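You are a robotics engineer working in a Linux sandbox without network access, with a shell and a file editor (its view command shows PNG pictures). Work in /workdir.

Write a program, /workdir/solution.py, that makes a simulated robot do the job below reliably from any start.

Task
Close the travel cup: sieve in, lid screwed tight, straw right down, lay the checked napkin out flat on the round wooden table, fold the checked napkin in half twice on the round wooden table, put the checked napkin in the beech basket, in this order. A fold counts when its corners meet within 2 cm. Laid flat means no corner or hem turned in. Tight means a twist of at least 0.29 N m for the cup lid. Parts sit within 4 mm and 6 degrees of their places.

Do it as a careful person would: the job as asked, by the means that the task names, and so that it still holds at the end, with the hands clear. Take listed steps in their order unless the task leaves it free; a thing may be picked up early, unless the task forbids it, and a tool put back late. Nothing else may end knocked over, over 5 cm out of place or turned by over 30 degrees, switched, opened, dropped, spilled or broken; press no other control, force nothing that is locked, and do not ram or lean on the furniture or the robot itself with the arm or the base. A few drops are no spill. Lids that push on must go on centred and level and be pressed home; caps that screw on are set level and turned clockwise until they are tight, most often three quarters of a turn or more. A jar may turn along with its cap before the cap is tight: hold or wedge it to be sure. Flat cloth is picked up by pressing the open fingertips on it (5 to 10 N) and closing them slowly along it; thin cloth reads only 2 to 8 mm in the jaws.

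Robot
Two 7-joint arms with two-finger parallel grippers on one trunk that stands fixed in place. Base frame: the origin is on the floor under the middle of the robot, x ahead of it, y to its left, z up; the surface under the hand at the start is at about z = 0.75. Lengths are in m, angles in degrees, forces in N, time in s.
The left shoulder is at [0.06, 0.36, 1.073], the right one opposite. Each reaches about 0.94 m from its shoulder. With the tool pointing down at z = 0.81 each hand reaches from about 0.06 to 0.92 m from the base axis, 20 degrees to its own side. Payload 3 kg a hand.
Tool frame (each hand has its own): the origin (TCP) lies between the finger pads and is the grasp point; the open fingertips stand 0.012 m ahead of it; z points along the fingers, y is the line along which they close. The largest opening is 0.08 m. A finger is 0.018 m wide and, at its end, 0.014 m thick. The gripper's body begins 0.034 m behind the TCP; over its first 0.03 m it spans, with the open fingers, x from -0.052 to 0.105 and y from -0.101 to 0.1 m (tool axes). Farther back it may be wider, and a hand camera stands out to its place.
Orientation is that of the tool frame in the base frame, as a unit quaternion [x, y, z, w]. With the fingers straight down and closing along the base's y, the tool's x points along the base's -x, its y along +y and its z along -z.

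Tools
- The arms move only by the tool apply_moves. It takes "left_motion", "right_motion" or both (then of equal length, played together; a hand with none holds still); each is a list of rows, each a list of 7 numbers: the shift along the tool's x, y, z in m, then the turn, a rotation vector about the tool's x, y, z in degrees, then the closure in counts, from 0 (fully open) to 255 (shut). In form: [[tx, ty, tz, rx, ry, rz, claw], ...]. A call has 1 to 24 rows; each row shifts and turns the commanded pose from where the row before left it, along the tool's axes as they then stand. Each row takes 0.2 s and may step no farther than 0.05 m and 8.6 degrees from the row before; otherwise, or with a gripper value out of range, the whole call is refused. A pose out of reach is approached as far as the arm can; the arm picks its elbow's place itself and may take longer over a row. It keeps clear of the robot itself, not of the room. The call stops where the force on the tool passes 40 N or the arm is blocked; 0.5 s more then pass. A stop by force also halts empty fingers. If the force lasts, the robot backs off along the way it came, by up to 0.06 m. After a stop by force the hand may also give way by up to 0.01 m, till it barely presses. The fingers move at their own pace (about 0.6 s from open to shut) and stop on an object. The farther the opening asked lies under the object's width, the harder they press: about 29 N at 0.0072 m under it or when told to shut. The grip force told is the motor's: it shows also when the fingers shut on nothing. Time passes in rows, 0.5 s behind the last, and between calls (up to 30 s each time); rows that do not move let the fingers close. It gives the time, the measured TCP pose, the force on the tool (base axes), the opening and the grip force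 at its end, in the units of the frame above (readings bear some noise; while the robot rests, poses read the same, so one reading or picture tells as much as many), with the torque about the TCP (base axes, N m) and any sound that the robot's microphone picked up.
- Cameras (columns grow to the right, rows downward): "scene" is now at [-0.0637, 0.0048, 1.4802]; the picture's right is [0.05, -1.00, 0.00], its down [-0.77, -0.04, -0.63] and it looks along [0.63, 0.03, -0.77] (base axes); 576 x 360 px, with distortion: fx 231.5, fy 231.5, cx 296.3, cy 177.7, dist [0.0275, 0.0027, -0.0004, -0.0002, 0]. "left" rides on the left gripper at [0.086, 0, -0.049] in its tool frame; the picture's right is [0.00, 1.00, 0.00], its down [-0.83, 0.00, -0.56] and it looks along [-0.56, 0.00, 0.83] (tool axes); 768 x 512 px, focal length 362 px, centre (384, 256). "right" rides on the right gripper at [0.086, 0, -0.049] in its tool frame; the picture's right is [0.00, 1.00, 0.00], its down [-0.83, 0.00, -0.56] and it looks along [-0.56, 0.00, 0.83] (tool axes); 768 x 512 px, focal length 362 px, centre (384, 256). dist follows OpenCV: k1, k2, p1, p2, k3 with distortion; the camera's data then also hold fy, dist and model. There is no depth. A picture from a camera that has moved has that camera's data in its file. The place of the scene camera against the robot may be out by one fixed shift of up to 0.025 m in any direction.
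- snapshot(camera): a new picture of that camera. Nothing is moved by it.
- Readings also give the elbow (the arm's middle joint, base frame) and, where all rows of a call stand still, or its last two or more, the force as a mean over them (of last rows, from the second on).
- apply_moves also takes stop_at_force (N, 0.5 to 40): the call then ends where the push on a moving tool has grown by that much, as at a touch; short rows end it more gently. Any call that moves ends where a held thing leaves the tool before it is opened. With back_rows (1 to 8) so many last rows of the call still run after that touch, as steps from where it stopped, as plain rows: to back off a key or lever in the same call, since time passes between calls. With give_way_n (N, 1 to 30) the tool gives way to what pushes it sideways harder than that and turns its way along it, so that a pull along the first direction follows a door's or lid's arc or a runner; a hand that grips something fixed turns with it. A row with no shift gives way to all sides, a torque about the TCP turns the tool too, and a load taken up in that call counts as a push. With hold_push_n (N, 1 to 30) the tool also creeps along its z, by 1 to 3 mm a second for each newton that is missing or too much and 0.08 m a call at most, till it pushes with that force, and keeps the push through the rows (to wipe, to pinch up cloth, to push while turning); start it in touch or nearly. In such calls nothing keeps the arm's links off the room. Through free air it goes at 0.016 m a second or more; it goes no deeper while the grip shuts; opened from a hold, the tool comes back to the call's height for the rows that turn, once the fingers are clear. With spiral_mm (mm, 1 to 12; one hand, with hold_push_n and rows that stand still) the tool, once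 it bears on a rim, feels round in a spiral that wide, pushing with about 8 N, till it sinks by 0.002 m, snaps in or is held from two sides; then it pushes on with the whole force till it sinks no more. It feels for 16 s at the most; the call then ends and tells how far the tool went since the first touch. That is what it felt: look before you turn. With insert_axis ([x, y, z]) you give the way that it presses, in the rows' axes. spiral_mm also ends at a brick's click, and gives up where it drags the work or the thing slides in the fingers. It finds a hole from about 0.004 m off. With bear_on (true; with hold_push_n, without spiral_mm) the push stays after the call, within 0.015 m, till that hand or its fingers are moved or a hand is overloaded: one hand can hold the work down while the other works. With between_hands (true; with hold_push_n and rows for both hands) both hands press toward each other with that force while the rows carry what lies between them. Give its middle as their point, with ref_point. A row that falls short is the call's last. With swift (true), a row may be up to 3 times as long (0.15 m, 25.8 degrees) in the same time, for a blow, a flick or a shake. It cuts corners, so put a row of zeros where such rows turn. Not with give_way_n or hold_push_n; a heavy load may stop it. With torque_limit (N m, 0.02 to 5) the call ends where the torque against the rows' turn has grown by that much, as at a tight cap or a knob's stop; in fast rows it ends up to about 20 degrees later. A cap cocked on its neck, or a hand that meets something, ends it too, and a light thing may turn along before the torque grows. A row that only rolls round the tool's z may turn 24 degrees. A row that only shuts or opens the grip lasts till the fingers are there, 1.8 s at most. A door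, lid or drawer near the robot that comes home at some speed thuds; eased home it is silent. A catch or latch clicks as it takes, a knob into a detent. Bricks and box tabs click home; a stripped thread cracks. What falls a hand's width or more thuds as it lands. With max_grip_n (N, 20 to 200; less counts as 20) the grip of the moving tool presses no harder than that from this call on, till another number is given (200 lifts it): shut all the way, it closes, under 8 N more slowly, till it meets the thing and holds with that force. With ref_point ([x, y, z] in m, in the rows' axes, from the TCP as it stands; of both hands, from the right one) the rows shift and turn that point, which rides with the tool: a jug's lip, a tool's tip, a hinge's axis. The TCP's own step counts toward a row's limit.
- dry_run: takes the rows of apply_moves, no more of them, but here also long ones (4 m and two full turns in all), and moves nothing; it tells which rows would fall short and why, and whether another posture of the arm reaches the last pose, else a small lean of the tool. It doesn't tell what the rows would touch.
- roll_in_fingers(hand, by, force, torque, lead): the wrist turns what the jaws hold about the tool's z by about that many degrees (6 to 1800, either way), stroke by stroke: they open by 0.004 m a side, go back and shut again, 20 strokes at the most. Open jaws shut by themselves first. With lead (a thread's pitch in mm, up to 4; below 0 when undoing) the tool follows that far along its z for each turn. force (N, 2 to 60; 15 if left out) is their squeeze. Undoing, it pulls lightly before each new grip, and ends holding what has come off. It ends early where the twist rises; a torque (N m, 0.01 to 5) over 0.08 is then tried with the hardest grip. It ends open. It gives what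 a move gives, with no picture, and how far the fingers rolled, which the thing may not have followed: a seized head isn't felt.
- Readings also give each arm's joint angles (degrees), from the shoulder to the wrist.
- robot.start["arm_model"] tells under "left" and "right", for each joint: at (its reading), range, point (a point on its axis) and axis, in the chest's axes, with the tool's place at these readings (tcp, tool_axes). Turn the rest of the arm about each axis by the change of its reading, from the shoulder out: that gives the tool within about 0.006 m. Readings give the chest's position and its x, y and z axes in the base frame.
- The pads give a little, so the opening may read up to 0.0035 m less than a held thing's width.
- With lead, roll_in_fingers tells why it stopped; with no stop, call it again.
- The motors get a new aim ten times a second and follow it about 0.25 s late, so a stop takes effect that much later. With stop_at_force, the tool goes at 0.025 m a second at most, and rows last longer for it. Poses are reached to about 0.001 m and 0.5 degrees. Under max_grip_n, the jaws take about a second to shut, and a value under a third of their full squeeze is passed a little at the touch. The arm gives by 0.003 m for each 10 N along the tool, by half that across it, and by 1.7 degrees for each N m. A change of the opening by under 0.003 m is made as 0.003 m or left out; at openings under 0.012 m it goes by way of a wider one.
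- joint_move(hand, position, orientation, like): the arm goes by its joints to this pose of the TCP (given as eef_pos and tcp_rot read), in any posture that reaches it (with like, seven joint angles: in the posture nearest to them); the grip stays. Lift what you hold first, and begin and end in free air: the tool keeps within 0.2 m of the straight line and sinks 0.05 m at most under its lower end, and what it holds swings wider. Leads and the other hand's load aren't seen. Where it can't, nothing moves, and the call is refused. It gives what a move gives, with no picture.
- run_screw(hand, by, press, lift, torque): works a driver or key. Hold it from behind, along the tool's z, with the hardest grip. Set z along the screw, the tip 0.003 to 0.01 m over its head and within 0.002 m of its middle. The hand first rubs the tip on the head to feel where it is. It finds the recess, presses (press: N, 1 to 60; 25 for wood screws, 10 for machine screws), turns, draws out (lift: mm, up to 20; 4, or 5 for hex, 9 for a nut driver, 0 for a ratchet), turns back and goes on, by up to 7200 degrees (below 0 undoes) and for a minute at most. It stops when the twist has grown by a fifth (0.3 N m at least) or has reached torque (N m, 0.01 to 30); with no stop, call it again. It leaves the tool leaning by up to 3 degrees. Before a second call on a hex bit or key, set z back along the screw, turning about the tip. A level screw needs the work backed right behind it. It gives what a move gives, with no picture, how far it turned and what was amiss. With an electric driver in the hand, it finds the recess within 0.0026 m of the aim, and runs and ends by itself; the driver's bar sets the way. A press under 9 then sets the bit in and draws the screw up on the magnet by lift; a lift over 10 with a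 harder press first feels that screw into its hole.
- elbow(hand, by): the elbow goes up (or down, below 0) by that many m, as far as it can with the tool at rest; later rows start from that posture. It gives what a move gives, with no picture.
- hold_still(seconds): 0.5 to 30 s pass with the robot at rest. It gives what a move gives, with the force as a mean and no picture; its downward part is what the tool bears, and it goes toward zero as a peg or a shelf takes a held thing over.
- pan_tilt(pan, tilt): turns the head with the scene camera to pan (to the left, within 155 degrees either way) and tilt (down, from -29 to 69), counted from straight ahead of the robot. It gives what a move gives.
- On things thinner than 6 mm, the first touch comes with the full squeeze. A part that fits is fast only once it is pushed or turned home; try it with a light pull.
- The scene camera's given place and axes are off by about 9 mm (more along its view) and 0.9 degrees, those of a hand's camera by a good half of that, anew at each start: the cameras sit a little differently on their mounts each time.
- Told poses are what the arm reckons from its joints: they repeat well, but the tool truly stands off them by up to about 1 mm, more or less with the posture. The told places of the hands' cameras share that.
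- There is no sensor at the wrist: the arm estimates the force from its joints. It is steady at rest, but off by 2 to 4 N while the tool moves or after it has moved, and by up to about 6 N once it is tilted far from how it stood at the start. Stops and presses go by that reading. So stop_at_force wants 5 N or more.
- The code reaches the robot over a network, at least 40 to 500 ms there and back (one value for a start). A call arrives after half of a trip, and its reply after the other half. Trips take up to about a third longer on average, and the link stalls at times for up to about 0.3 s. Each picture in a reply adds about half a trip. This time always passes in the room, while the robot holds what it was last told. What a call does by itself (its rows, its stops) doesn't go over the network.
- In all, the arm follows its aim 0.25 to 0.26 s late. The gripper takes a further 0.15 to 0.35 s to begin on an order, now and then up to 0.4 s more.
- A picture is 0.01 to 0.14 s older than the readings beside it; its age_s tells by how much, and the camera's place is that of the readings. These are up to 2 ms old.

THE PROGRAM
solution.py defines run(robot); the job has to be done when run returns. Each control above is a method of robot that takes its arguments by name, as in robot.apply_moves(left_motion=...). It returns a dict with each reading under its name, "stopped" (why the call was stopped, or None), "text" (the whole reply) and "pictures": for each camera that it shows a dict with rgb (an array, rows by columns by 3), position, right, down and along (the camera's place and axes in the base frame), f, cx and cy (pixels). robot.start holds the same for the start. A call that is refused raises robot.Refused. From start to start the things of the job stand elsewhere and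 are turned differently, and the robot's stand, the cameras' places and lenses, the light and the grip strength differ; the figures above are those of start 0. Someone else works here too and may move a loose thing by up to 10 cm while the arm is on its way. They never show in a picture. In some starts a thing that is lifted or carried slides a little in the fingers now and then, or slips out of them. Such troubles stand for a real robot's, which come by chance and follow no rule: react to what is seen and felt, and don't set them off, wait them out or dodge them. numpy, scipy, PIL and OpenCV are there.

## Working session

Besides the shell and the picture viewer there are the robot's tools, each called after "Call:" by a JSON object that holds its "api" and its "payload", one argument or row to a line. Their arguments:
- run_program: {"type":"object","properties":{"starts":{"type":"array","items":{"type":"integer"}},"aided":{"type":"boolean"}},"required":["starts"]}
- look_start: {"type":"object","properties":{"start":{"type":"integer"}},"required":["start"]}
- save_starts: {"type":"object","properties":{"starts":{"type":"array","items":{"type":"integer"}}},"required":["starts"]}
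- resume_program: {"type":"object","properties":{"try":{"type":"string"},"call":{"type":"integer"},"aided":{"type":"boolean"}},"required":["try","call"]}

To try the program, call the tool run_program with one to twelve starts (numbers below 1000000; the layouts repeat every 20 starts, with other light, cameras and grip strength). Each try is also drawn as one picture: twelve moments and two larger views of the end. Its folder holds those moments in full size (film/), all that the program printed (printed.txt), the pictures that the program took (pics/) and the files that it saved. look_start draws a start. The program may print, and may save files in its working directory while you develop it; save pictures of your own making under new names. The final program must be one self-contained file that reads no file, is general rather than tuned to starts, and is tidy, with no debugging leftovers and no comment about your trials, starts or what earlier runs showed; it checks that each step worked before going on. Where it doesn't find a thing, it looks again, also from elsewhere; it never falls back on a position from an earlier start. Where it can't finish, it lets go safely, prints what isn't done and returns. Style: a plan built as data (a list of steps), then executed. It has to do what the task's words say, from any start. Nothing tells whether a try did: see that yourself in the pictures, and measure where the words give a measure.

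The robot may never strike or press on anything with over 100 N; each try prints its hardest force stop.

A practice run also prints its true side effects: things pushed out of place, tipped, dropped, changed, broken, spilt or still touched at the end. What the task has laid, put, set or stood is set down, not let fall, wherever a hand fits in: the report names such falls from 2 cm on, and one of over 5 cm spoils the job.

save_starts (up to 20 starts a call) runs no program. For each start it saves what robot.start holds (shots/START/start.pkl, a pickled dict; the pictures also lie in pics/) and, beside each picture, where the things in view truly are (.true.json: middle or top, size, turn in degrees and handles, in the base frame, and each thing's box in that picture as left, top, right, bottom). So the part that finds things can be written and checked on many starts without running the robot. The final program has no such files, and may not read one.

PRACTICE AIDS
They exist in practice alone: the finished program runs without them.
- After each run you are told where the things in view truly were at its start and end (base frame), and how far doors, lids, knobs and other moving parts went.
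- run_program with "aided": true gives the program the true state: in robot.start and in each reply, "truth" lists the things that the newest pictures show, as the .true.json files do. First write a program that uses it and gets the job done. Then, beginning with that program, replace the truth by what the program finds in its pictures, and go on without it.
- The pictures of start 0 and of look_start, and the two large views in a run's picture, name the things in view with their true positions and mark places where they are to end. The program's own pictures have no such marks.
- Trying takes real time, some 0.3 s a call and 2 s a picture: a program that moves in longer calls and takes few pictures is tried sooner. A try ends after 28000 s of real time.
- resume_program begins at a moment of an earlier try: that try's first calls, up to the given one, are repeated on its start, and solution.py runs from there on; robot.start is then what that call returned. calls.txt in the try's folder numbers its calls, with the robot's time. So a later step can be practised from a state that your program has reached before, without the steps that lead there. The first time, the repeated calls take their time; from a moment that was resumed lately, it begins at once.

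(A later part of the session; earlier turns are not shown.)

```bash
cd /workdir; cat src/d_napkin.py src/f_scene.py src/y_plan.py
```

```text
# ---------------------------------------------------------------- the napkin

NAPKIN = 0.33
CHECK = NAPKIN / 10
STRIPE = 0.0112

Corner = namedtuple("Corner", "tip inward white_hems doubt")
# A place on the outline, the way out there, and how far the top layer ends short of it.
Hem = namedtuple("Hem", "place outward short")


def band(inside, white_hem):
    """Whether the checks are green this far inside a hem of that kind."""
    return inside % CHECK > STRIPE if white_hem else inside % CHECK < CHECK - STRIPE


class Napkin:
    """The napkin as one view shows it: its outline at height z, counter-clockwise in 1 mm steps."""

    def __init__(self, view, near, others=(), z=TABLE + 0.001, colour=pale):
        self.view, self.z, self.others = view, z, list(others)
        ground = grid(at(near, z), 0.35, 0.001)
        pixels = view.pixels(ground)
        free = view.shows(pixels, self.others).astype(np.uint8)
        checks = cv2.morphologyEx(free & (view.read(green, pixels) > 0.035), cv2.MORPH_OPEN, np.ones((3, 3)))
        if checks.sum() < 1500:
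            raise Failed("the napkin is not in view")
        away, tone = cv2.distanceTransform(1 - checks, cv2.DIST_L2, 5), view.read(colour, pixels)
        wood = np.median(tone[(free > 0) & (away > 18) & (away < 40)])
        cloth = ndimage.binary_fill_holes((free > 0) & (away < 17) & (tone > wood + 0.035))
        labels, count = ndimage.label(cv2.morphologyEx(cloth.astype(np.uint8), cv2.MORPH_OPEN, np.ones((2, 2))))
        worth = checks / (0.02 + length((ground - near)[..., :2])) ** 2
        cloth = labels == 1 + np.argmax(ndimage.sum(worth, labels, range(1, count + 1)))
        rim = max(cv2.findContours(cloth.astype(np.uint8), cv2.RETR_EXTERNAL, cv2.CHAIN_APPROX_NONE)[0], key=len)
        rim = ndimage.gaussian_filter1d(ground[rim[:, 0, 1], rim[:, 0, 0]], 1.0, axis=0, mode="wrap")
        run = np.r_[0, np.cumsum(length(np.diff(rim, axis=0)))]
        self.outline = np.stack([np.interp(np.arange(0, run[-1], 0.001), run, column) for column in rim.T], 1)
        self.normals = np.cross(normed(np.roll(self.outline, -6, 0) - np.roll(self.outline, 6, 0)), UP)
        self.area, self.middle = cloth.sum() * 1e-6, ground[cloth].mean(0)
        self.whole = view.shows(view.pixels(self.middle + 1.03 * (self.outline - self.middle))).all()
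        self.green_level = 0.45 * np.median(view.read(green, pixels)[cloth & (checks > 0)])
        labels, count = ndimage.label(ndimage.binary_erosion(cloth & self.is_green(ground), iterations=2))
        sizes = np.bincount(labels.ravel())[1:]
        self.checks = int(np.sum((sizes > 130) & (sizes < 650)))

    def is_green(self, points):
        return self.view.read(green, self.view.pixels(points)) > self.green_level

    def corners(self):
        """The napkin's own corners that lie open: square, sharp, and with the checks running along their hems."""
        outline, found = self.outline, []
        ahead, behind = np.roll(outline, -15, 0) - outline, np.roll(outline, 15, 0) - outline
        angles = (heading(behind.T) - heading(ahead.T)) % 360
        for i in np.nonzero((angles == ndimage.minimum_filter1d(angles, 31, mode="wrap")) & (angles < 130))[0]:
            hems = [outline[(i + way * np.arange(4, 26)) % len(outline)] for way in (1, -1)]
            ways = [np.linalg.svd(hem - hem.mean(0))[2][0] for hem in hems]
            ways = [way * np.sign(way @ (hem.mean(0) - outline[i])) for way, hem in zip(ways, hems)]
            back = np.linalg.lstsq(np.stack([ways[0], -ways[1]], 1), hems[1].mean(0) - hems[0].mean(0), rcond=None)[0]
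            tip = hems[0].mean(0) + back[0] * ways[0]
            s, t = np.meshgrid(*[np.arange(0.003, 0.029, 0.001)] * 2)
            seen = self.is_green(tip + s[..., None] * ways[0] + t[..., None] * ways[1])
            wrong, white = min((np.mean(seen != (band(s, a) & band(t, b))), a + b) for a in (0, 1) for b in (0, 1))
            doubt = wrong + abs(ways[0] @ ways[1] - 0.08) / 2 + 30 * length(outline - tip).min()
            found.append(Corner(tip, heading(ways[0] + ways[1]), white, doubt))
        return sorted(found, key=lambda corner: corner.doubt)

    def has_white_hem(self, outward):
        """Whether the hem that faces this way is the white one, rather than the hem opposite."""
        shares = [self.is_green(self.outline[self.normals @ way > 0.9] - 0.005 * way).mean() for way in (outward, -outward)]
        return shares[0] < shares[1]

    def seam(self, point, along, across, from_white, checks=2, middle=0.0):
        """How far along from a point, near `middle`, the pattern starts anew as at a white hem or as at a green one.

        The stripes are read over so many checks' length round the point, on a band that runs across from it.
        """
        s, t = np.meshgrid(np.arange(-0.5, 0.5, 0.01) * checks * CHECK, np.arange(0.003, 0.029, 0.001))
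        pixels = self.view.pixels(point + s[..., None] * along + t[..., None] * across)
        tone = np.ma.masked_array(self.view.read(green, pixels), ~self.view.shows(pixels, self.others))
        pallor = (tone.mean(1, keepdims=True) - tone).filled(0)
        stripe = np.angle(np.sum(pallor * np.exp(2j * np.pi * s / CHECK))) / (2 * np.pi) * CHECK
        return wrap(stripe + (-0.5 if from_white else 0.5) * STRIPE, middle, CHECK)

    def top_corner(self, tip, inward, white_hems):
        """The corner of the top layer near a corner of the outline, and how well the checks there bear it out.

        `inward` holds the azimuths that lead in from the layer's two hems, `white_hems` the kinds of these.
        """
        s, t = np.meshgrid(np.arange(-0.004, 0.125, 0.001), np.arange(-0.008, 0.09, 0.001), indexing="ij")
        u, v = s[:70, :70] - s.min(), t[:70, :70] - t.min()
        fade = np.exp(-np.hypot(u, v) / 0.04)
        checks = np.float32(((band(u, white_hems[0]) & band(v, white_hems[1])) - 0.5) * fade / fade.sum())
        best = (-np.inf, None, 0.0)
        for skews in itertools.product((-6, 0, 6), repeat=2):
            points = tip + s[..., None] * unit(inward[0] + skews[0]) + t[..., None] * unit(inward[1] + skews[1])
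            agree = 0.5 + 2 * cv2.matchTemplate(np.float32(self.is_green(points) - 0.5), checks, cv2.TM_CCORR)
            worth = agree - 3.5 * s[:len(agree), :1]
            cell = np.unravel_index(worth.argmax(), worth.shape)
            best = max(best, (worth[cell], points[cell], agree[cell]), key=lambda found: found[0])
        return best[1:]

    def hems(self, tip, inward, white_hems):
        """How the layers meet at the two hems next to a corner of the outline."""
        top, support = self.top_corner(tip, inward, white_hems)
        if support < 0.7:
            raise Failed("the top layer's corner is not to be seen")
        ways = [unit(azimuth) for azimuth in inward]
        places = [self.edge(top + 0.02 * way + 0.016 * other, -way) for way, other in (ways, ways[::-1])]
        return [Hem(place, -way, (top - place) @ way) for place, way in zip(places, ways)]

    def edge(self, point, outward, band=0.008):
        """The outline's farthest place from `point` in a direction."""
        offsets = self.outline - point
        near = (np.abs(offsets @ np.cross(UP, outward)) < band) & (offsets @ outward > 0)
        if not near.any():
            raise Failed("the napkin does not lie where it should")
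        return at(point + np.percentile(offsets[near] @ outward, 75) * outward, self.z)

    def tip(self, near, outward, within=0.04):
        """The outline's outermost point near a place, or None where it cannot be seen."""
        points = self.outline[length((self.outline - near)[:, :2]) < within]
        if not len(points):
            return None
        tip = points[(points @ outward).argmax()]
        clear = self.view.shows(self.view.pixels(tip + circles((0.004, 0.0), count=8))).all()
        return tip if clear and length((tip - near)[:2]) < within - 0.003 else None

    def quad(self, azimuth):
        """Where the four sides meet: far left, far right, near right and near left, looking along the azimuth."""
        box = cv2.minAreaRect((self.outline[:, :2] * 1000).astype(np.float32))
        forward, lines = wrap(box[2], azimuth, 90), []
        for side in range(4):
            outward, along = unit(forward + 90 - 90 * side), unit(forward - 90 * side)
            out, run = self.outline @ outward, self.outline @ along
            keep = (self.normals @ outward > 0.85) & (out > out.max() - 0.04)
            if keep.sum() < 40:
                raise Failed("the napkin has no straight sides")
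            slope, offset = np.polyfit(run[keep], out[keep], 1)
            lines.append(np.r_[(outward - slope * along)[:2], offset])
        pairs = np.array([[lines[side], lines[(side + 1) % 4]] for side in range(4)])
        return np.array([at(np.linalg.solve(pair[:, :2], pair[:, 2]), self.z) for pair in pairs])


# ---------------------------------------------------------------- the scene

class Scene:
    """What the robot knows of the things on the table, and how it gets about between them and looks at them."""

    def __init__(self, arms):
        self.arms = arms
        self.mounts = {hand: np.zeros(6) for hand in HANDS}
        self.poses = {}
        self.in_cup = ["cup"]
        self.napkin_place = None

    def place(self, name):
        return self.poses[name][:3].copy()

    def view(self, hand):
        picture = self.arms.robot.snapshot(camera=hand)["pictures"][hand]
        return View(picture, self.mounts[hand], self.arms.bodies(hand)[-4:])

    def view_from(self, hand, waypoint):
        self.travel(hand, within_reach(hand, waypoint), dict(rows=2))
        return self.view(hand)

    def bodies(self):
        """The rigid things as convex bodies."""
        solids = {"cup": circles((0.031, 0.02), (0.028, -CUP_HEIGHT), count=18),
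                  "sieve": circles((0.027, 0.0), (0.027, -SIEVE_HEIGHT), count=18),
                  "lid": circles((0.008, LID_HEIGHT - LID_SKIRT), (0.031, 0.0), (0.031, -LID_SKIRT), count=18),
                  "straw": circles((0.004, 0.0), (0.004, -STRAW_LENGTH), count=4),
                  "block": circles((0.018, 0.0), (0.018, -0.04), count=8),
                  "tray": SHAPES["tray"].points * [1.01, 1.01, 1],
                  "basket": SHAPES["basket"].points * [1.015, 1.015, 1]}
        return {name: placed(solid, self.poses[name]) for name, solid in solids.items() if name in self.poses}

    def obstacles(self, *but):
        """Points spread over the rigid things, leaving out those named."""
        points = [np.array([[0.0, 0.0, -1.0]])]
        for name, body in self.bodies().items():
            if name in TURNS and name not in but:
                rim = body[body[:, 2] > body[:, 2].max() - 0.001]
                points.append(hull(rim, rim[:, :2], 80)[0])
            elif name not in but:
                ring = len(body) // (3 if name == "lid" else 2)
                levels = int(np.ptp(body[:, 2]) / 0.012) + 2
                top, bottom = body[-2 * ring:-ring], body[-ring:]
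                points += [body, *np.linspace(top, bottom, levels), *np.linspace(top, top.mean(0), 3)]
        return np.vstack(points)

    def outside(self, name, points):
        """How far the points lie outside the rim of the tray or the basket, seen from above; below zero inside it."""
        pose, half = self.poses[name], SHAPES[name].points[:, :2].max(0)
        beyond = np.abs((points - pose[:3]) @ np.stack([unit(pose[5]), unit(pose[5] + 90)], 1)) - half + 0.01
        return box_distance(beyond) - 0.01

    def free(self, points, overhang=0.0):
        """How far the points of the table's top lie from the tray, the basket and the table's edge."""
        edge = TABLE_RADIUS - 0.012 + overhang - length((points - self.place("table"))[..., :2])
        return np.min([edge, self.outside("tray", points), self.outside("basket", points)], 0)

    def travel(self, hand, waypoint, *then, **options):
        """Take an empty hand to a waypoint: up as far as the things in the way ask, across, and down."""
        arms = self.arms
        other = arms.bodies(HANDS[hand == "left"]).reshape(-1, 3)
        points, start = np.vstack([self.obstacles(), other]), arms.aim[hand]
        goal = arms.waypoint(arms.advanced(hand, start, waypoint))
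        for height in (0.84, 0.90, 0.98, 1.05):
            way = [dict(z=max(start[2], height)), dict(goal, z=max(goal["to"][2], height))]
            across = [aim for aim in arms.paths({hand: way}, 0.02, 5)[hand] if aim[2] > min(way[0]["z"], way[1]["z"]) - 1e-6]
            if min(clearance(points, arms.waypoint(aim)) for aim in across) > 0.02:
                break
        arms.go(hand, *way, goal, *then, **options)

    def first_glance(self):
        """Rough places of the cup and the napkin from the head's camera."""
        for attempt, pan in enumerate((None, 0, -30, 30)):
            if attempt:
                self.arms.move({hand: [dict(PARK[hand], to=(0.4, 0.5 * SIDE[hand], 1.15))] for hand in HANDS})
                self.arms.state = self.arms.robot.pan_tilt(pan=pan, tilt=50)
            view = View(self.arms.robot.snapshot(camera="scene")["pictures"]["scene"])
            cup, napkin = blob(view, teal, 0.06, TABLE + 0.06), blob(view, green, 0.05, TABLE + 0.015)
            if cup is not None and napkin is not None:
                return cup, napkin
        raise Failed("the cup or the napkin is not to be seen")

    def calibrated_views(self, hand, sights):
        """Look from all these places and learn from the pictures how the hand's camera sits."""
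        self.mounts[hand] = np.zeros(6)
        views = [self.view_from(hand, dict(sight, jaws=OPEN)) for sight in sights]
        pads = self.arms.place(hand) + PAD_PLACES @ self.arms.axes(hand).T
        self.mounts[hand], features = calibrate(views[::-1], pads)
        if features < 100:
            raise Failed(f"the {hand} camera finds too little to go by")
        return [View(view.picture, self.mounts[hand], view.fingers) for view in views]

    def survey(self):
        cup, napkin = self.first_glance()
        cup, napkin, between = at(cup, TABLE + 0.05), at(napkin, TABLE), at(0.7 * cup + 0.3 * napkin, TABLE + 0.04)
        self.napkin_place, self.poses = napkin, {}
        self.travel("left", PARK["left"])
        views = self.calibrated_views("right", [
            looking_at(between, 0.32, 120), looking_at(cup, 0.31, 190, -15), looking_at(between, 0.36, 200, 20),
            looking_at(cup + 0.1 * UP, 0.30, 215), looking_at(cup, 0.32, 270), looking_at(between, 0.33, 345, -10),
            looking_at(napkin, 0.36, 300), looking_at(napkin + (0.05, -0.08, 0), 0.42, 180, 24)])
        self.travel("right", PARK["right"])
        self.calibrated_views("left", [
            looking_at(cup, 0.33, 170, 0), looking_at(cup, 0.31, 125, -25), looking_at(cup, 0.32, 90, -10),
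            looking_at(cup, 0.38, 55, -15), looking_at(cup + (0, 0.06, 0), 0.33, 10, -5)])
        self.travel("left", PARK["left"])
        for name in STANDING:
            found = find(views, name, *((napkin, 0.5) if name in ("basket", "table") else (cup, 0.2)))
            if found.support.max() >= 0.55:
                self.note(name, found.pose)

    def is_known(self):
        return all(name in self.poses for name in STANDING)

    def note(self, name, pose):
        """Record where a thing is, and with it whatever it holds or is held by."""
        self.poses[name] = pose
        if name in self.in_cup:
            for part in self.in_cup:
                self.poses[part][:2] = pose[:2]
        elif name == "straw":
            self.poses["block"] = np.r_[at(pose, TRAY_FLOOR + 0.04), 0, 0, 0]

    def refind(self, views, name, reach=0.12, needed=0.55):
        """Bring a thing's pose up to date; returns whether the views show it."""
        found = find(views, name, self.place(name), reach, self.place(name)[2])
        if found.support.min() >= needed:
            self.note(name, found.pose)
        return found.support.min() >= needed

    def watch(self, view, name):
        """Look for a thing anew if the view shows its place and it no longer stands there."""
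        pose, shape = self.poses[name], SHAPES[name]
        if view.shows(view.pixels(placed(shape.points, pose))).mean() > 0.6:
            if fit([view], shape, pose, [0.001, 0.001, 0, 0, 0, 0.3], (3, 2)).support[0] < 0.4:
                self.refind([view], name, needed=0.8)


# ---------------------------------------------------------------- the plan

# A step that `spoils` may undo the one before it when it fails; the plan then goes back as far as is needed.
Step = namedtuple("Step", "name do check let_go tries spoils", defaults=(False,))


def make_plan(scene, cup, napkin):
    even_strip, even_packet = partial(napkin.even_out, napkin.strip_hems), partial(napkin.even_out, napkin.packet_hems)
    return [
        Step("find the things", scene.survey, scene.is_known, lambda: None, 3),
        Step("put the sieve in", partial(cup.seat, "sieve"), partial(cup.is_seated, "sieve"), cup.let_go, 6),
        Step("set the lid on", partial(cup.seat, "lid"), partial(cup.is_seated, "lid"), cup.let_go, 6),
        Step("screw the lid tight", cup.screw_lid, cup.is_lid_tight, cup.let_go, 5),
        Step("put the straw right down", cup.insert_straw, cup.is_straw_down, cup.let_go, 6),
        Step("lay the napkin out flat", napkin.flatten, napkin.is_flat, napkin.let_go, 6),
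        Step("fold the napkin once", napkin.fold_once, napkin.is_strip, napkin.let_go, 4, True),
        Step("match the corners of the napkin's first fold", even_strip, napkin.strip_corners_meet, napkin.let_go, 2),
        Step("fold the napkin twice", napkin.fold_twice, napkin.is_packet, napkin.let_go, 3, True),
        Step("match the corners of the napkin's second fold", even_packet, napkin.packet_corners_meet, napkin.let_go, 2),
        Step("put the napkin in the basket", napkin.stow, napkin.is_stowed, napkin.let_go, 3, True),
        Step("match the corners of the stowed napkin", even_packet, napkin.packet_corners_meet, napkin.let_go, 2),
    ]


def execute(plan, troubles):
    """Work through the plan; returns the names of the steps that are not done."""
    def still_holds(step):
        with suppress(*troubles):
            return step.check()

    failures, index = Counter(), 0
    while index < len(plan):
        step = plan[index]
        try:
            step.do()
            if not step.check():
                raise Failed("it does not look right")
            index += 1
        except troubles as trouble:
            print(f"Could not {step.name}: {trouble}")
            with suppress(*troubles):
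                step.let_go()
            failures[step.name] += 1
            if failures[step.name] == step.tries:
                break
            while plan[index].spoils and not still_holds(plan[index - 1]):
                index -= 1
    return [step.name for step in plan[index:]]


def run(robot):
    arms = Arms(robot)
    scene = Scene(arms)
    undone = execute(make_plan(scene, CupWork(arms, scene), NapkinWork(arms, scene)), (Failed, robot.Refused))
    print("Not done: " + "; ".join(undone) if undone else "The job is done.")
```

```bash
cd /workdir; cat src/g_cup.py src/c_things.py
```

```text
# ---------------------------------------------------------------- the cup's steps

# How far under its top a part is gripped, the opening before and the width after, the force, and the azimuth liked.
Grip = namedtuple("Grip", "depth opening width force azimuth")
GRIPS = {"sieve": Grip(-0.003, 0.07, 0.045, 20, 320), "lid": Grip(0.005, OPEN, 0.060, 200, 335),
         "straw": Grip(0.019, 0.04, 0.0074, 20, 270)}
SEATED = {"sieve": TRAY_FLOOR + 0.135, "lid": TRAY_FLOOR + 0.142, "straw": TRAY_FLOOR + 0.194}
CUP_WIDTH, CUP_WAIST, THREAD_PITCH = 0.052, TRAY_FLOOR + 0.064, 0.004
TIGHT = 0.5  # N m; what the task asks and the readings' error on top


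class CupWork:
    """Puts the cup together with the right hand; the left one holds it against the turning and watches the straw."""

    def __init__(self, arms, scene):
        self.arms, self.scene = arms, scene
        self.held, self.taken_from, self.side, self.twist = None, None, None, 0.0
        self.cup_home = None

    # -- picking up

    def room(self, name, grasp):
        """How near the hand comes to the other things on its way down to a grasp."""
        obstacles = self.scene.obstacles(name, *(["block"] if name == "straw" else []))
        return min(clearance(obstacles, dict(grasp, to=grasp["to"] + z * UP)) for z in np.arange(0, 0.2, 0.025))

    def grasp(self, name):
        """The waypoint for gripping a part that keeps the hand clearest of the other things.

        The hand leans only about the line along which it closes, so that the part stays upright.
        """
        grip, grasps = GRIPS[name], []
        place = self.scene.place(name) - grip.depth * UP
        for lean, azimuth in itertools.product((0, -12, 12), range(105, 380, 5)):
            pose = reaching("right", place + 0.05 * UP, azimuth, unit(azimuth), 0.004, lean * unit(azimuth))
            if length(pose["lean"]) < 30 and spare_reach("right", pose) >= 0.004:
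                grasps.append(dict(pose, to=place, jaws=grip.opening))
        if not grasps:
            raise Failed(f"the {name} is out of reach")
        return max(grasps, key=lambda grasp: min(self.room(name, grasp), 0.008) - 2e-4 * length(grasp["lean"])
                   - 1e-5 * abs(grasp["azimuth"] - grip.azimuth))

    def search(self, name):
        """Look for a part from farther off and from other sides."""
        for distance, azimuth, lean in ((0.30, 190, 0), (0.34, 280, 0), (0.45, 160, 20)):
            view = self.scene.view_from("right", looking_at(self.scene.place(name), distance, azimuth, lean))
            if self.scene.refind([view], name, 0.16):
                return
        raise Failed(f"the {name} is not to be seen standing")

    def hover(self, name):
        """Bring the open right hand over a thing and see just where it stands."""
        scene = self.scene
        for _ in range(4):
            before = scene.place(name)
            over = dict(to=before, azimuth=335, lean=LEVEL, jaws=OPEN) if name in scene.in_cup else self.grasp(name)
            view = scene.view_from("right", dict(over, z=max(0.96, before[2] + 0.04)))
            if not scene.refind([view], name):
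                self.search(name)
            elif length(scene.place(name) - before) < 0.012:
                for other in {"sieve", "lid", scene.in_cup[-1]} - {name, *scene.in_cup[:-1]}:
                    scene.refind([view], other, needed=0.8)
                return
        raise Failed(f"the {name} does not stay in one place")

    def expect(self, name):
        """Make sure that a part still stands where it was last seen."""
        view, place = self.scene.view("right"), self.scene.place(name)
        if name == "straw" and not view.shows(view.pixels(place)):
            found = trace([view], "straw shaft", place)
        else:
            found = find([view], name, place, 0.01, place[2])
        if found.support[0] < (0.33 if name == "lid" else 0.5) or length((found.pose[:3] - place)[:2]) > 0.006:
            raise Failed(f"the {name} has moved")

    def holds(self, name):
        return abs(self.arms.width("right") - GRIPS[name].width) < 0.003

    def pick(self, name):
        arms = self.arms
        self.hover(name)
        if self.room(name, self.grasp(name)) < 0.002 and name != "straw":
            self.make_room()
            self.hover(name)
        grasp = self.grasp(name)
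        self.scene.travel("right", dict(grasp, z=self.scene.place(name)[2] + 0.025), dict(rows=2))
        self.expect(name)
        arms.go("right", grasp, dict(rows=2), stop_at_force=7)
        self.expect(name)
        arms.go("right", dict(jaws=0), max_grip_n=GRIPS[name].force)
        if not self.holds(name):
            raise Failed(f"the {name} does not sit right in the jaws")
        self.held, self.taken_from = name, grasp
        self.carry(dict(by=0.045 * UP), step=0.015)

    def carry(self, *way, **options):
        self.arms.go("right", *way, dict(rows=2), **options)
        if not self.holds(self.held):
            raise Failed(f"the {self.held} has slipped out")

    def lower(self, z, force=7):
        """Lower the right hand gently toward a height; returns whether it touched on the way."""
        stop = self.arms.feel({"right": [dict(z=z)]}, step=0.01, stop_at_force=force)
        if not self.holds(self.held):
            raise Failed(f"the {self.held} has slipped out")
        return bool(stop)

    def release(self):
        self.arms.go("right", dict(jaws=GRIPS[self.held].opening))
        self.held = None
        self.arms.go("right", dict(z=max(0.97, self.arms.aim["right"][2] + 0.06)), dict(rows=2))

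    # -- the sieve and the lid

    def seat(self, name):
        """Set a part on top of the cup."""
        arms, scene, base = self.arms, self.scene, self.scene.in_cup[-1]
        self.pick(name)
        aside = -0.06 * unit(self.taken_from["azimuth"])
        height, touches = 1.0, 0
        for _ in range(10):
            self.carry(dict(z=height), dict(to=at(scene.place(base) + aside, height)))
            view = scene.view("right")
            part, support = trace([view], name, arms.place("right") + GRIPS[name].depth * UP, 1.5)
            if support[0] < 0.5 or not scene.refind([view], base, 0.15):
                height = 1.1 if height < 1.05 else 1.02
                continue
            if length(part[3:5]) > 3.5:
                self.carry(dict(lean=arms.aim["right"][4:6] + (part[4], -part[3])))
                continue
            hang = arms.place("right") - part[:3] + 0.001 * np.sqrt(touches) * unit(137 * touches)
            seat, height, touches = at(scene.place(base), SEATED[name]) + hang, 1.0, touches + 1
            self.carry(dict(to=seat + 0.06 * UP), dict(to=seat + 0.036 * UP))
            if self.lower(seat[2] - 0.012) and arms.place("right")[2] < seat[2] + 0.007:
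                scene.poses[name][:3] = seat - hang
                return self.release()
        raise Failed(f"the {name} does not go onto the cup")

    def is_seated(self, name):
        scene = self.scene
        if not scene.refind([view := scene.view("right")], name):
            return False
        found = trace([view], name, scene.place(name), 1.5)
        if length(found.pose[3:5]) > 5 or length((found.pose[:3] - scene.place("cup"))[:2]) > 0.008:
            return False
        scene.in_cup.append(name)
        return True

    def from_side(self, back, z):
        """The waypoint of the left hand, lying level and facing the cup, that far back from it."""
        return dict(to=at(self.scene.place("cup") - back * unit(self.side), z), azimuth=self.side,
                    lean=90 * unit(self.side))

    def side_door(self):
        """The waypoint by which the left hand gets into and out of lying level."""
        return dict(to=at(self.scene.place("cup") + (-0.14, 0.26, 0), 1.0), azimuth=60, lean=85 * unit(60), jaws=OPEN)

    def hold_cup(self, z):
        """Take the cup from the side with the left hand, while the right one watches it from above."""
        arms, top = self.arms, self.scene.in_cup[-1]
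        self.hover(top)
        obstacles, entering, room = self.scene.obstacles("tray", *self.scene.in_cup), self.side is None, {}
        for self.side in (-10, -25, -40, -55):
            room[self.side] = min(0.01, *(clearance(obstacles, self.from_side(back, z)) for back in (0, 0.04, 0.08)))
        self.side = max(room, key=room.get)
        arms.go("right", dict(to=at(self.scene.place(top), 0.96), azimuth=self.side + 360))
        arms.go("left", *[self.side_door()] * entering, self.from_side(0.15, 0.9))
        for back, options in ((0.11, {}), (0.06, {}), (0.0, dict(stop_at_force=7))):
            self.expect(top)
            arms.go("left", self.from_side(back, z), **options)
        self.expect(top)
        arms.go("left", dict(jaws=0), max_grip_n=200)
        if abs(arms.width("left") - CUP_WIDTH) > 0.004:
            raise Failed("the cup does not sit right in the jaws")
        self.scene.refind([self.scene.view("right")], top, 0.02)

    def shift_cup(self, toward=None):
        """Move the held cup a little on the tray: toward a place, or else away from the other things."""
        scene = self.scene
        shifts = circles(*((radius, 0) for radius in np.linspace(0, 0.033, 8)))
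        spots = scene.place("cup") + shifts
        gaps = length((scene.obstacles("tray", *scene.in_cup) - spots[:, None])[..., :2]).min(1)
        worth = gaps if toward is None else 2 * np.minimum(gaps, 0.04) - length(spots - toward)
        shift = shifts[np.argmax(worth - 10 * np.maximum(scene.outside("tray", spots) + 0.034, 0))]
        self.arms.go("left", dict(by=0.003 * UP), dict(by=shift), dict(by=-0.003 * UP), dict(rows=2), step=0.008)
        scene.note("cup", scene.poses["cup"] + np.r_[shift, 0, 0, 0])

    def make_room(self):
        """Move the cup out of the way till its lid is on."""
        self.hold_cup(CUP_WAIST + 0.012)
        self.cup_home = self.scene.place("cup") if self.cup_home is None else self.cup_home
        self.shift_cup()
        self.leave_cup()
        self.park_left()

    def leave_cup(self):
        """Open the left hand and draw it back to where it sees the lid's spout."""
        if self.side is not None and self.arms.place("left")[2] < 0.88:
            self.arms.go("left", dict(jaws=OPEN))
            self.arms.go("left", dict(by=-0.08 * unit(self.side)), step=0.012)
            self.arms.go("left", dict(by=-0.06 * unit(self.side), z=0.935))

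    def park_left(self):
        if self.side is not None:
            self.arms.go("left", dict(self.side_door(), z=1.02), PARK["left"])
            self.side = None

    def tighten(self):
        """Turn on by small steps and take the twist from both hands at rest; returns whether it is enough."""
        for _ in range(7):
            self.arms.feel({"right": [dict(turn=-0.7), dict(rows=3)]})
            self.twist = abs(self.arms.state["right_ft_torque"][2] - self.arms.state["left_ft_torque"][2]) / 2
            if self.twist >= TIGHT:
                return True
        return False

    def screw_lid(self):
        arms, stroke, self.twist = self.arms, 60, 0.0
        self.hold_cup(CUP_WAIST)
        place, drop = self.scene.place("lid") - GRIPS["lid"].depth * UP, THREAD_PITCH * stroke / 360 * UP
        for turned in range(10):
            arms.go("right", dict(azimuth=self.side + 390, lean=LEVEL, jaws=OPEN))
            arms.go("right", dict(to=place - min(turned, 4) * drop))
            arms.go("right", dict(jaws=0), max_grip_n=200)
            stop = arms.feel({"right": [dict(turn=-stroke, by=-drop)]}, turn=3, torque_limit=0.4)
            tight = stop and self.tighten()
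            arms.go("right", dict(jaws=OPEN))
            if tight:
                break
        arms.go("right", dict(z=0.98))
        if self.cup_home is not None:
            self.shift_cup(self.cup_home)
        self.leave_cup()
        self.scene.poses["lid"][2] = SEATED["lid"] - 0.003

    def is_lid_tight(self):
        return self.twist >= TIGHT and self.scene.refind([self.scene.view("right")], "lid")

    # -- the straw

    def straw_tip(self, near):
        """Where the held straw's tip is, if both cameras show it; each is set right by how it sees the lid."""
        scene, views = self.scene, {hand: self.scene.view(hand) for hand in HANDS}
        before = scene.place("lid")
        if not scene.refind([views["right"]], "lid"):
            raise Failed("the cup is not to be seen")
        if length(scene.place("lid") - before) > 0.012:
            return None
        for view in views.values():
            view.position = view.position + scene.place("lid") - trace([view], "lid", scene.place("lid")).pose[:3]
        views["left"].shades[orange] = views["left"].shade(standout)  # from the side, a glint can take its colour away
        places = np.vstack([grid(near + z * UP, 0.03, 0.0015) for z in np.arange(-0.014, 0.009, 0.002)])
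        tip = straw_end(views.values(), places, normed(self.arms.place("right") - places))
        found = fit(views.values(), SHAPES["straw tip"], np.r_[tip, 0, 0, 0], [0.003, 0.003, 0.003, 1, 1, 0])
        return found.pose[:3] if found.support.min() >= 0.5 else None

    def aim_straw(self, hang, gap):
        """Bring the straw upright with its tip that far over the spout; returns the way from the tip to the hand."""
        arms, tip = self.arms, None
        for looks in range(8):
            spout = self.scene.place("lid") + (LID_HEIGHT - LID_SKIRT) * UP
            if tip is None:
                arms.move({"left": [self.from_side(0.14 + 0.015 * (looks % 2), 0.935 - 0.015 * (looks % 3)), dict(rows=2)],
                           "right": [dict(to=spout + gap * UP + hang), dict(rows=2)]})
            tip = self.straw_tip(arms.place("right") - hang)
            if tip is None:
                continue
            hang, miss = arms.place("right") - tip, at(self.scene.place("lid"), spout[2] + gap) - tip
            if length(hang[:2]) > 0.007:
                self.carry(dict(lean=arms.aim["right"][4:6] + np.degrees(hang[:2] / hang[2]), by=miss - at(hang)))
                hang = length(hang) * UP
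            elif length(miss[:2]) > 0.0007 + 0.00015 * looks:
                self.carry(dict(by=miss))
            else:
                return hang
        raise Failed("the straw cannot be brought over the spout")

    def insert_straw(self):
        arms, scene, gap = self.arms, self.scene, 0.024
        self.pick("straw")
        hang, away = (STRAW_LENGTH - GRIPS["straw"].depth) * UP, at(scene.place("straw") - scene.place("lid"))
        spout = scene.place("lid")[2] + LID_HEIGHT - LID_SKIRT
        self.carry(dict(to=at(scene.place("lid") + 0.07 * normed(away), spout + gap) + hang), step=0.025)
        for _ in range(4):
            hang = self.aim_straw(hang, gap)
            bottom = SEATED["straw"] - STRAW_LENGTH + hang[2]
            if not self.lower(spout - 0.012 + hang[2], 5):
                self.expect("lid")
                if self.lower(bottom - 0.012, 8) and arms.place("right")[2] < bottom + 0.006:
                    scene.poses["straw"][:3] = at(scene.place("lid"), SEATED["straw"])
                    return self.release()
            self.carry(dict(z=spout + gap + hang[2]), step=0.015)
        raise Failed("the straw does not go down")

    def is_straw_down(self):
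        found = find([self.scene.view("right")], "straw", self.scene.place("lid"), 0.03, SEATED["straw"])
        if found.support[0] < 0.6 or length((found.pose[:3] - self.scene.place("lid"))[:2]) > 0.005:
            return False
        self.scene.in_cup.append("straw")
        self.park_left()
        return True

    def let_go(self):
        """Put a held part back where it came from and clear the hands."""
        arms, high = self.arms, 1.1 if self.held == "straw" else 1.0
        if self.held and self.holds(self.held):
            home = dict(self.taken_from, jaws=0)
            arms.go("right", dict(z=high), dict(home, to=at(home["to"], high)), dict(home, by=0.05 * UP))
            arms.feel({"right": [dict(home, by=-0.003 * UP)]}, stop_at_force=7)
        self.held = None
        arms.feel({"right": [dict(jaws=OPEN), dict(rows=3), dict(z=max(arms.aim["right"][2], 0.98))]})
        self.leave_cup()

# ---------------------------------------------------------------- the rigid things

TRAY_FLOOR = TABLE + 0.004
TABLE_RADIUS = 0.505
CUP_HEIGHT, SIEVE_HEIGHT, LID_SKIRT, LID_HEIGHT, STRAW_LENGTH = 0.120, 0.039, 0.030, 0.040, 0.190

# The pose of a thing is that of the middle of its rim or top.
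SHAPES = {
    "cup": Shape(circles((0.0237, 0.0)), dark),
    "cup wall": Shape(circles((0.0273, 0.0), (0.0273, -0.03)), teal),
    "sieve": Shape(circles((0.0193, 0.0)), dark),
    "lid": Shape(circles((0.0305, 0.0), (0.0305, -LID_SKIRT)), yellow, 0.02),
    "straw": Shape(circles((0.0027, 0.0), count=24), dark, 0.03, 0.0004, 60),
    "straw shaft": Shape(circles((0.004, 0.0), (0.004, -0.05), count=24), orange),
    "straw tip": Shape(circles((0.004, 0.0), (0.004, 0.025), count=24), orange),
    "tray": Shape(np.vstack([rectangle(0.202, 0.182, 0.01), rectangle(0.198, 0.178, 0.01) - 0.011 * UP]),
                  grey, 0.03, 0.002),
    "basket": Shape(np.vstack([rectangle(0.232, 0.232, 0.02), rectangle(0.227, 0.227, 0.02) - 0.038 * UP]),
                    pale, 0.015, 0.002),
    "table": Shape(circles((TABLE_RADIUS, 0.0), count=240), light, 0.02, 0.004, 900),
}
STANDING = {"cup": TRAY_FLOOR + CUP_HEIGHT, "sieve": TRAY_FLOOR + SIEVE_HEIGHT, "lid": TRAY_FLOOR + LID_SKIRT,
            "straw": TRAY_FLOOR + STRAW_LENGTH, "tray": TABLE + 0.011, "basket": TABLE + 0.038, "table": TABLE}
TURNS = {"tray": range(-90, 90, 3), "basket": range(-45, 45, 3)}


def straw_end(views, places, inward):
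    """Which of these places is an end of the straw, if it runs from there in the given directions."""
    votes = 0
    for view, run in itertools.product(views, np.r_[-0.022:-0.005:0.004, 0.002:0.03:0.005, 0.03:0.14:0.015]):
        pixels = view.pixels(places + run * inward)
        votes = votes + np.sign(run) * view.shows(pixels) * np.clip(view.read(orange, pixels), 0, 0.1)
    return places[np.unravel_index(votes.argmax(), votes.shape)]


def find(views, name, near, reach, z=None):
    """The fit of a thing that stands upright within `reach` of a place, with its top at z."""
    shape, centre = SHAPES[name], at(near, STANDING[name] if z is None else z)
    if name == "straw":
        centre, reach = straw_end(views, grid(centre, reach, 0.002), -UP), 0.016
    pose = match(views, shape, centre, reach, TURNS.get(name, (0,)))
    reaches = (3, 2) if name == "straw" else (8, 4, 2)
    found = fit(views, shape, pose, [0.005, 0.005, 0, 0, 0, 3 * (name in TURNS)], reaches)
    if name == "cup":  # the light shifts the mouth's dark edge; the outer wall is the truer mark
        return found._replace(pose=fit(views, SHAPES["cup wall"], found.pose, [0.003, 0.003, 0, 0, 0, 0], (6, 4, 2)).pose)
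    return found


def trace(views, name, place, tilt=0.0):
    """The fit of a thing that should be close to a place; its size in the pictures tells its distance."""
    return fit(views, SHAPES[name], np.r_[place, 0, 0, 0], [0.003, 0.003, 0.004, tilt, tilt, 0], (16, 8, 4, 2))


def blob(view, colour, level, z):
    """Where the biggest patch of a colour lies within the arms' reach, if there is one."""
    ground = grid(at((0.6, 0.0), z), 0.7, 0.005)
    pixels = view.pixels(ground)
    patch = view.shows(pixels) & (view.read(colour, pixels) > level) & (length(ground[..., :2]) < 1.0)
    labels, count = ndimage.label(ndimage.binary_dilation(patch, iterations=3))
    sizes = ndimage.sum(patch, labels, range(1, count + 1))
    return ground[patch & (labels == 1 + sizes.argmax())].mean(0) if count and sizes.max() > 20 else None
```

```bash
cd /workdir; cat src/z_practice.py; cat tmp/x41.py tmp/x42.py tmp/x43.py; cat tmp/base.py; cat tools/build.sh tools/says.sh; cat tmp/top.py
```

```text
# ================= practice only =================
import json, pickle, sys, traceback, builtins, time, os
IDS={0.5548: 0, 0.4359: 1, 0.5278: 2, 0.5493: 3, 0.6294: 4, 0.6533: 5, 0.5137: 6, 0.5022: 7, 0.591: 8, 0.509: 9, 0.5123: 10, 0.4705: 11, 0.6115: 12, 0.5555: 13, 0.5399: 14, 0.5135: 15, 0.5473: 16, 0.5563: 17, 0.5921: 18, 0.606: 19}
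SHIFT={**dict.fromkeys((0,2,3,6,8,14,16),(0,0)),1:(.05,.1),7:(.05,.1),4:(0,.05),11:(0,.05),5:(.05,-.05),**dict.fromkeys((9,12,13,17,18,19),(.05,.05)),10:(-.1,.1),15:(.1,0)}
def log(*a):
    with open('log.txt','a') as f: builtins.print(*a,file=f)
def say(*a): log('SAY',*a)
def mm(v): return str(np.round(np.array(v,float)*1000).astype(int).tolist()).replace(' ','')
def spread(T): return int(round(1000*max(np.linalg.norm(a-c) for a in T for c in T)))
class Spy:
    def __init__(s,robot,sid,calls=0):
        s.r=robot; s.start=robot.start; s.Refused=robot.Refused; s.n=calls; s.O=np.r_[SHIFT[sid],0]; s.things={}; s.last=robot.start; s.T=None; s.cup=True
    def where(s):
        return '<'.join([f.name for f in traceback.extract_stack()[::-1] if f.name not in('where','call','snapshot','feel','follow','press','move','go','each','view','view_from','<dictcomp>','carry','do','check','execute','<listcomp>','<lambda>','run','practise','<module>')][:3])
    def snapshot(s,camera):
        r=s.r.snapshot(camera=camera); s.n+=1; w=s.where()
        for x in r.get('truth',[]): s.things[x['name'].split()[-1]]=x
        x=next((x for x in r.get('truth',[]) if x['name']=='checked napkin'),None)
        if x: s.T=np.array(x['own_corners'])-s.O
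        cupwork=[f"{k}{mm(np.array(y['centre'])-s.O)}"+(f"t{y['tilt']}" if y['tilt'] else '') for y in r.get('truth',[]) if (k:=y['name'].split()[-1]) in('cup','sieve','lid','straw')] if s.cup else []
        log(f'#{s.n} PIC {camera} {w}',*(cupwork if s.cup else (mm(s.T),x['lies_open'],x['top_z']) if x else ()))
        with open('snaps.jsonl','a') as f: f.write(json.dumps(dict(cam=camera,tag=w,call=s.n,truth=r.get('truth',[]),t=s.last['time'],pos=list(map(float,r['pictures'][camera]['position'])),**{k:s.last[k] for k in s.last if k.endswith(('eef_pos','tcp_rot','width'))}),default=lambda a:np.array(a).tolist())+'\n')
        return r
    def __getattr__(s,name):
        def call(**k):
            L=s.last=getattr(s.r,name)(**k); s.n+=1
            out=[f"{h[0]}{mm(L[h+'_eef_pos']-s.O)} F{np.round(L[h+'_force']).astype(int).tolist()} T{L[h+'_ft_torque'][2]} w{L[h+'_width']} g{L[h+'_grasp_force']:.0f} q{np.round(L[h+'_joint angles']).astype(int).tolist()}".replace(', ',',') for h in HANDS if h+'_motion' in k or k.get('hand')==h]
            extra=[l[:200] for l in L['text'].split('\n') if not l.startswith(('left_','right_','left joints','right joints','time','chest','head','truth','stop'))]
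            log(f"#{s.n} t{L['time']:.0f} {s.where()}",*out,(L['stopped'] or '').split('; the commanded')[0][:160],*extra)
            return L
        return call
def report(spy,name):
    T=spy.T; x=spy.things.get('napkin')
    if T is None: return
    if 'flat' in name: say('FLAT',x['lies_open'],mm(T.mean(0)[:2]))
    if 'once' in name or 'first' in name: say('F1',mm([(T[3]-T[0])[:2],(T[2]-T[1])[:2]]))
    if any(k in name for k in('twice','second','basket','stowed')): say('IN' if 'basket' in name or 'stowed' in name else 'F2',spread(T),mm(T-T[3])[1:-9],x['top_z'],mm(T[3][:2]))
def practise(robot,tweak=None,resume=None,lenient=True,skip=()):
    """tweak(plan,spy,arms,scene,cup,napkin,sid) -> plan; resume: state file"""
    global print
    st=pickle.load(open(resume,'rb')) if resume else None
    sid=st['sid'] if st else IDS.get(robot.start['left_eef_pos'][0],0)
    spy=Spy(robot,sid,st['n'] if st else 0); arms=Arms(spy); scene=Scene(arms); napkin=NapkinWork(arms,scene); cup=CupWork(arms,scene); print=say
    if st:
        arms.aim=st['aim']; scene.__dict__.update(st['scene']); napkin.__dict__.update(st['napkin']); cup.__dict__.update(st['cup'])
    plan=[s for s in make_plan(scene,cup,napkin) if not any(k in s.name for k in skip)]
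    if tweak: plan=tweak(plan,spy,arms,scene,cup,napkin,sid)
    keep=lambda o:{k:v for k,v in o.__dict__.items() if k not in('arms','scene','seen') and not k.isupper() and not callable(v)}
    def wrapped(step):
        cloth='napkin' in step.name; key=next((k for k in('sieve','tight','lid','straw','flat','once','twice','first','second','stowed','basket') if k in step.name),step.name.split()[0])
        def do():
            pickle.dump(dict(sid=sid,n=spy.n,aim=arms.aim,scene=keep(scene),napkin=keep(napkin),cup=keep(cup)),open(f"state_{key}_{spy.n}.pkl",'wb')); log('STEP',step.name,spy.n); spy.cup=not cloth
            try: step.do()
            except Failed: log(traceback.format_exc(-4)); raise
        def check():
            ok=step.check(); report(spy,step.name)
            if key in('first','second','stowed'): q=napkin.seen.quad(napkin.fold_azimuth); log('SIDES',mm(length(q-np.roll(q,-1,0))),napkin.seen.checks)
            if key=='tight': say('twist',round(cup.twist,2))
            if not ok and cloth and lenient: say('CHECK SAYS NO')
            return ok or (cloth and lenient)
        return step._replace(do=do,check=check,tries=(1 if cloth else 3) if lenient else step.tries)
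    hems=Napkin.hems
    def spied(self,*a):
        h=hems(self,*a); log('HEMS',mm([x.short for x in h]),round(float(self.top_corner(*a)[1]),2)); return h
    Napkin.hems=spied
    say(sid)
    for part in ([[s for s in plan if ('napkin' in s.name)==c] for c in(False,True)] if lenient else [plan]):
        try: say('undone',len(execute([wrapped(s) for s in part],(Failed,robot.Refused))),'t',round(spy.last['time'])); cup.park_left()
        except Exception as e: log(traceback.format_exc()); say('CRASH',repr(e)[:100])
SKIP=()
def run(robot): practise(robot,None,skip=SKIP)

FORCE={0:'twice',1:'twice',5:'twice',10:'twice',15:'twice',2:'twice',4:'basket',9:'basket',3:'basket',6:'once',7:'once',12:'once'}
class Enough(Exception): pass
def tweak(plan,spy,arms,scene,cup,n,sid):
    virtual(scene); plan=[s for s in plan if not any(k in s.name for k in('sieve','lid','straw'))]; done=[]
    so=n.shake_out
    def shake():
        if spy.last['time']>800: raise Enough()
        say('SHAKE'); so()
    n.shake_out=shake
    fp=n.flap_pull
    def pull(hand,napkin,corner,about):
        p=fp(hand,napkin,corner,about); log('PULL',hand,mm([about,p])); return p
    n.flap_pull=pull
    def forced(s):
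        def check():
            ok=s.check()
            if ok and not done: done.append(1); say('FORCED'); K['no']=True; return False
            return ok
        return s._replace(check=check) if FORCE[sid] in s.name else s
    K={}
    return [forced(s) for s in plan]
def virtual(scene):
    ob=scene.obstacles
    def obstacles(*but):
        keep=dict(scene.poses); real=ob(*but)
        if 'cup' not in keep: return real
        for nm,z in(('sieve',.889),('lid',.893),('straw',.948)): scene.poses[nm]=np.r_[at(scene.place('cup'),z),0,0,0]
        both=np.vstack([ob(*but),real[real[:,2]>.9]]); scene.poses.update(keep); return both
    scene.obstacles=obstacles; scene.watch=lambda *a:None
SKIP=()
def run(robot): practise(robot,tweak,lenient=False,skip=SKIP)

SKIP=()
def run(robot):
    global print
    st=pickle.load(open('/workdir/runs/042_start1/state_flat_72.pkl','rb'))
    spy=Spy(robot,1,54); spy.cup=False; arms=Arms(spy); scene=Scene(arms); n=NapkinWork(arms,scene); print=say
    scene.__dict__.update(st['scene']); n.__dict__.update(st['napkin'])
    for h in HANDS: arms.aim[h][6]=0
    def pic(k=1):
        for _ in range(k): spy.snapshot('scene')
    az=n.azimuth; top=(n.lane(-0.06),TABLE+.37,az); half=n.between_hands()[2]-.002; far=.17
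    pic()
    curve=[(n.lane(far-b),TABLE+h,az,half) for b,h in n.LAYING]
    n.carry((*top,half),curve[0],step=.03); pic(); arms.each(HANDS,dict(rows=3)); pic(3)
    keys=[(n.lane(far-b),TABLE+h,az,half) for b,h in [(0,.335),(.001,.32),(.003,.30),(.03,.278),(.07,.247),(.135,.195)]]
    for a,b in zip(keys,keys[1:]): n.carry(a,b); pic()
exec(open('/workdir/tmp/chk1.py').read().split("def o"+"ne")[0])
mm=lambda v:str(np.round(np.array(v,float)*1000,1).tolist()).replace(' ','')
#!/bin/bash
# build.sh [experiment file] : solution.py from src parts (+ practice wrapper and experiment)
cd /workdir
if [ -n "$1" ]; then cat src/[a-y]_*.py src/z_practice.py $1 > solution.py; else cat src/[a-y]_*.py > solution.py; fi
python3 -m py_compile solution.py && wc -l solution.py
#!/bin/bash
for d in /workdir/runs/$1_start*; do echo "== ${d##*start}: $(grep -h '^SAY\|^HEMS\|^SIDES' $d/log.txt | sed 's/^SAY //; s/^SIDES /S/; s/^HEMS \(\[[^]]*\]\).*/h\1/' | tail -n +2 | tr '\n' ' ' | cut -c1-${2:-900})"; done
"""top.py RUN cols size(m) start:call,... -> rectified top views (far is up) in tmp/m.png"""
exec(open('/workdir/tmp/base.py').read())
run,cols,size=sys.argv[1],int(sys.argv[2]),float(sys.argv[3]); N=int(1560/cols); ims=[]
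for a in sys.argv[4:]:
    k,c=a.split(':'); d=f'/workdir/runs/{run}_start{k}' if '_' not in k else f'/workdir/runs/{k}'; S=snaps(d)
    try: M=pickle.load(open(sorted(glob.glob(d+'/state_flat*')+glob.glob(d+'/state_once*'))[0],'rb'))['scene']['mounts']
    except IndexError: M={h:np.zeros(6) for h in HANDS}
    for x in c.split(','):
        t,_,i=x.partition('@'); m=[s for s in S if (s['call']==int(x) if x.isdigit() else t in s['tag'])]
        for s in (m if not i else m[int(i):][:1]):
            v,J=view_of(s,M); nk=next((y for y in s['truth'] if 'napkin' in y['name']),None)
            if nk is None: continue
            c0=np.array(nk['centre']); g=np.linspace(size/2,-size/2,N); P=np.stack([*np.meshgrid(c0[0]+g,c0[1]+g,indexing='ij'),np.full((N,N),.752)],-1)
            px=v.pixels(P).astype(np.float32); im=cv2.remap(cv2.imread(s['file']),px[...,0],px[...,1],cv2.INTER_CUBIC)
            for nm,p in zip('ABCD',T(s)):
                q=(int((c0[1]+size/2-p[1])/size*N),int((c0[0]+size/2-p[0])/size*N)); cv2.circle(im,q,2,(0,0,255),-1); cv2.putText(im,nm,(q[0]+3,q[1]+14),0,.5,(255,0,0),2)
            cv2.putText(im,f"{k} #{s['call']} {nk['lies_open']}",(4,16),0,.55,(0,255,255),2); ims.append(im)
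while len(ims)%cols: ims.append(ims[0]*0)
cv2.imwrite('/workdir/tmp/m.png',np.vstack([np.hstack(ims[i:i+cols]) for i in range(0,len(ims),cols)]))
```

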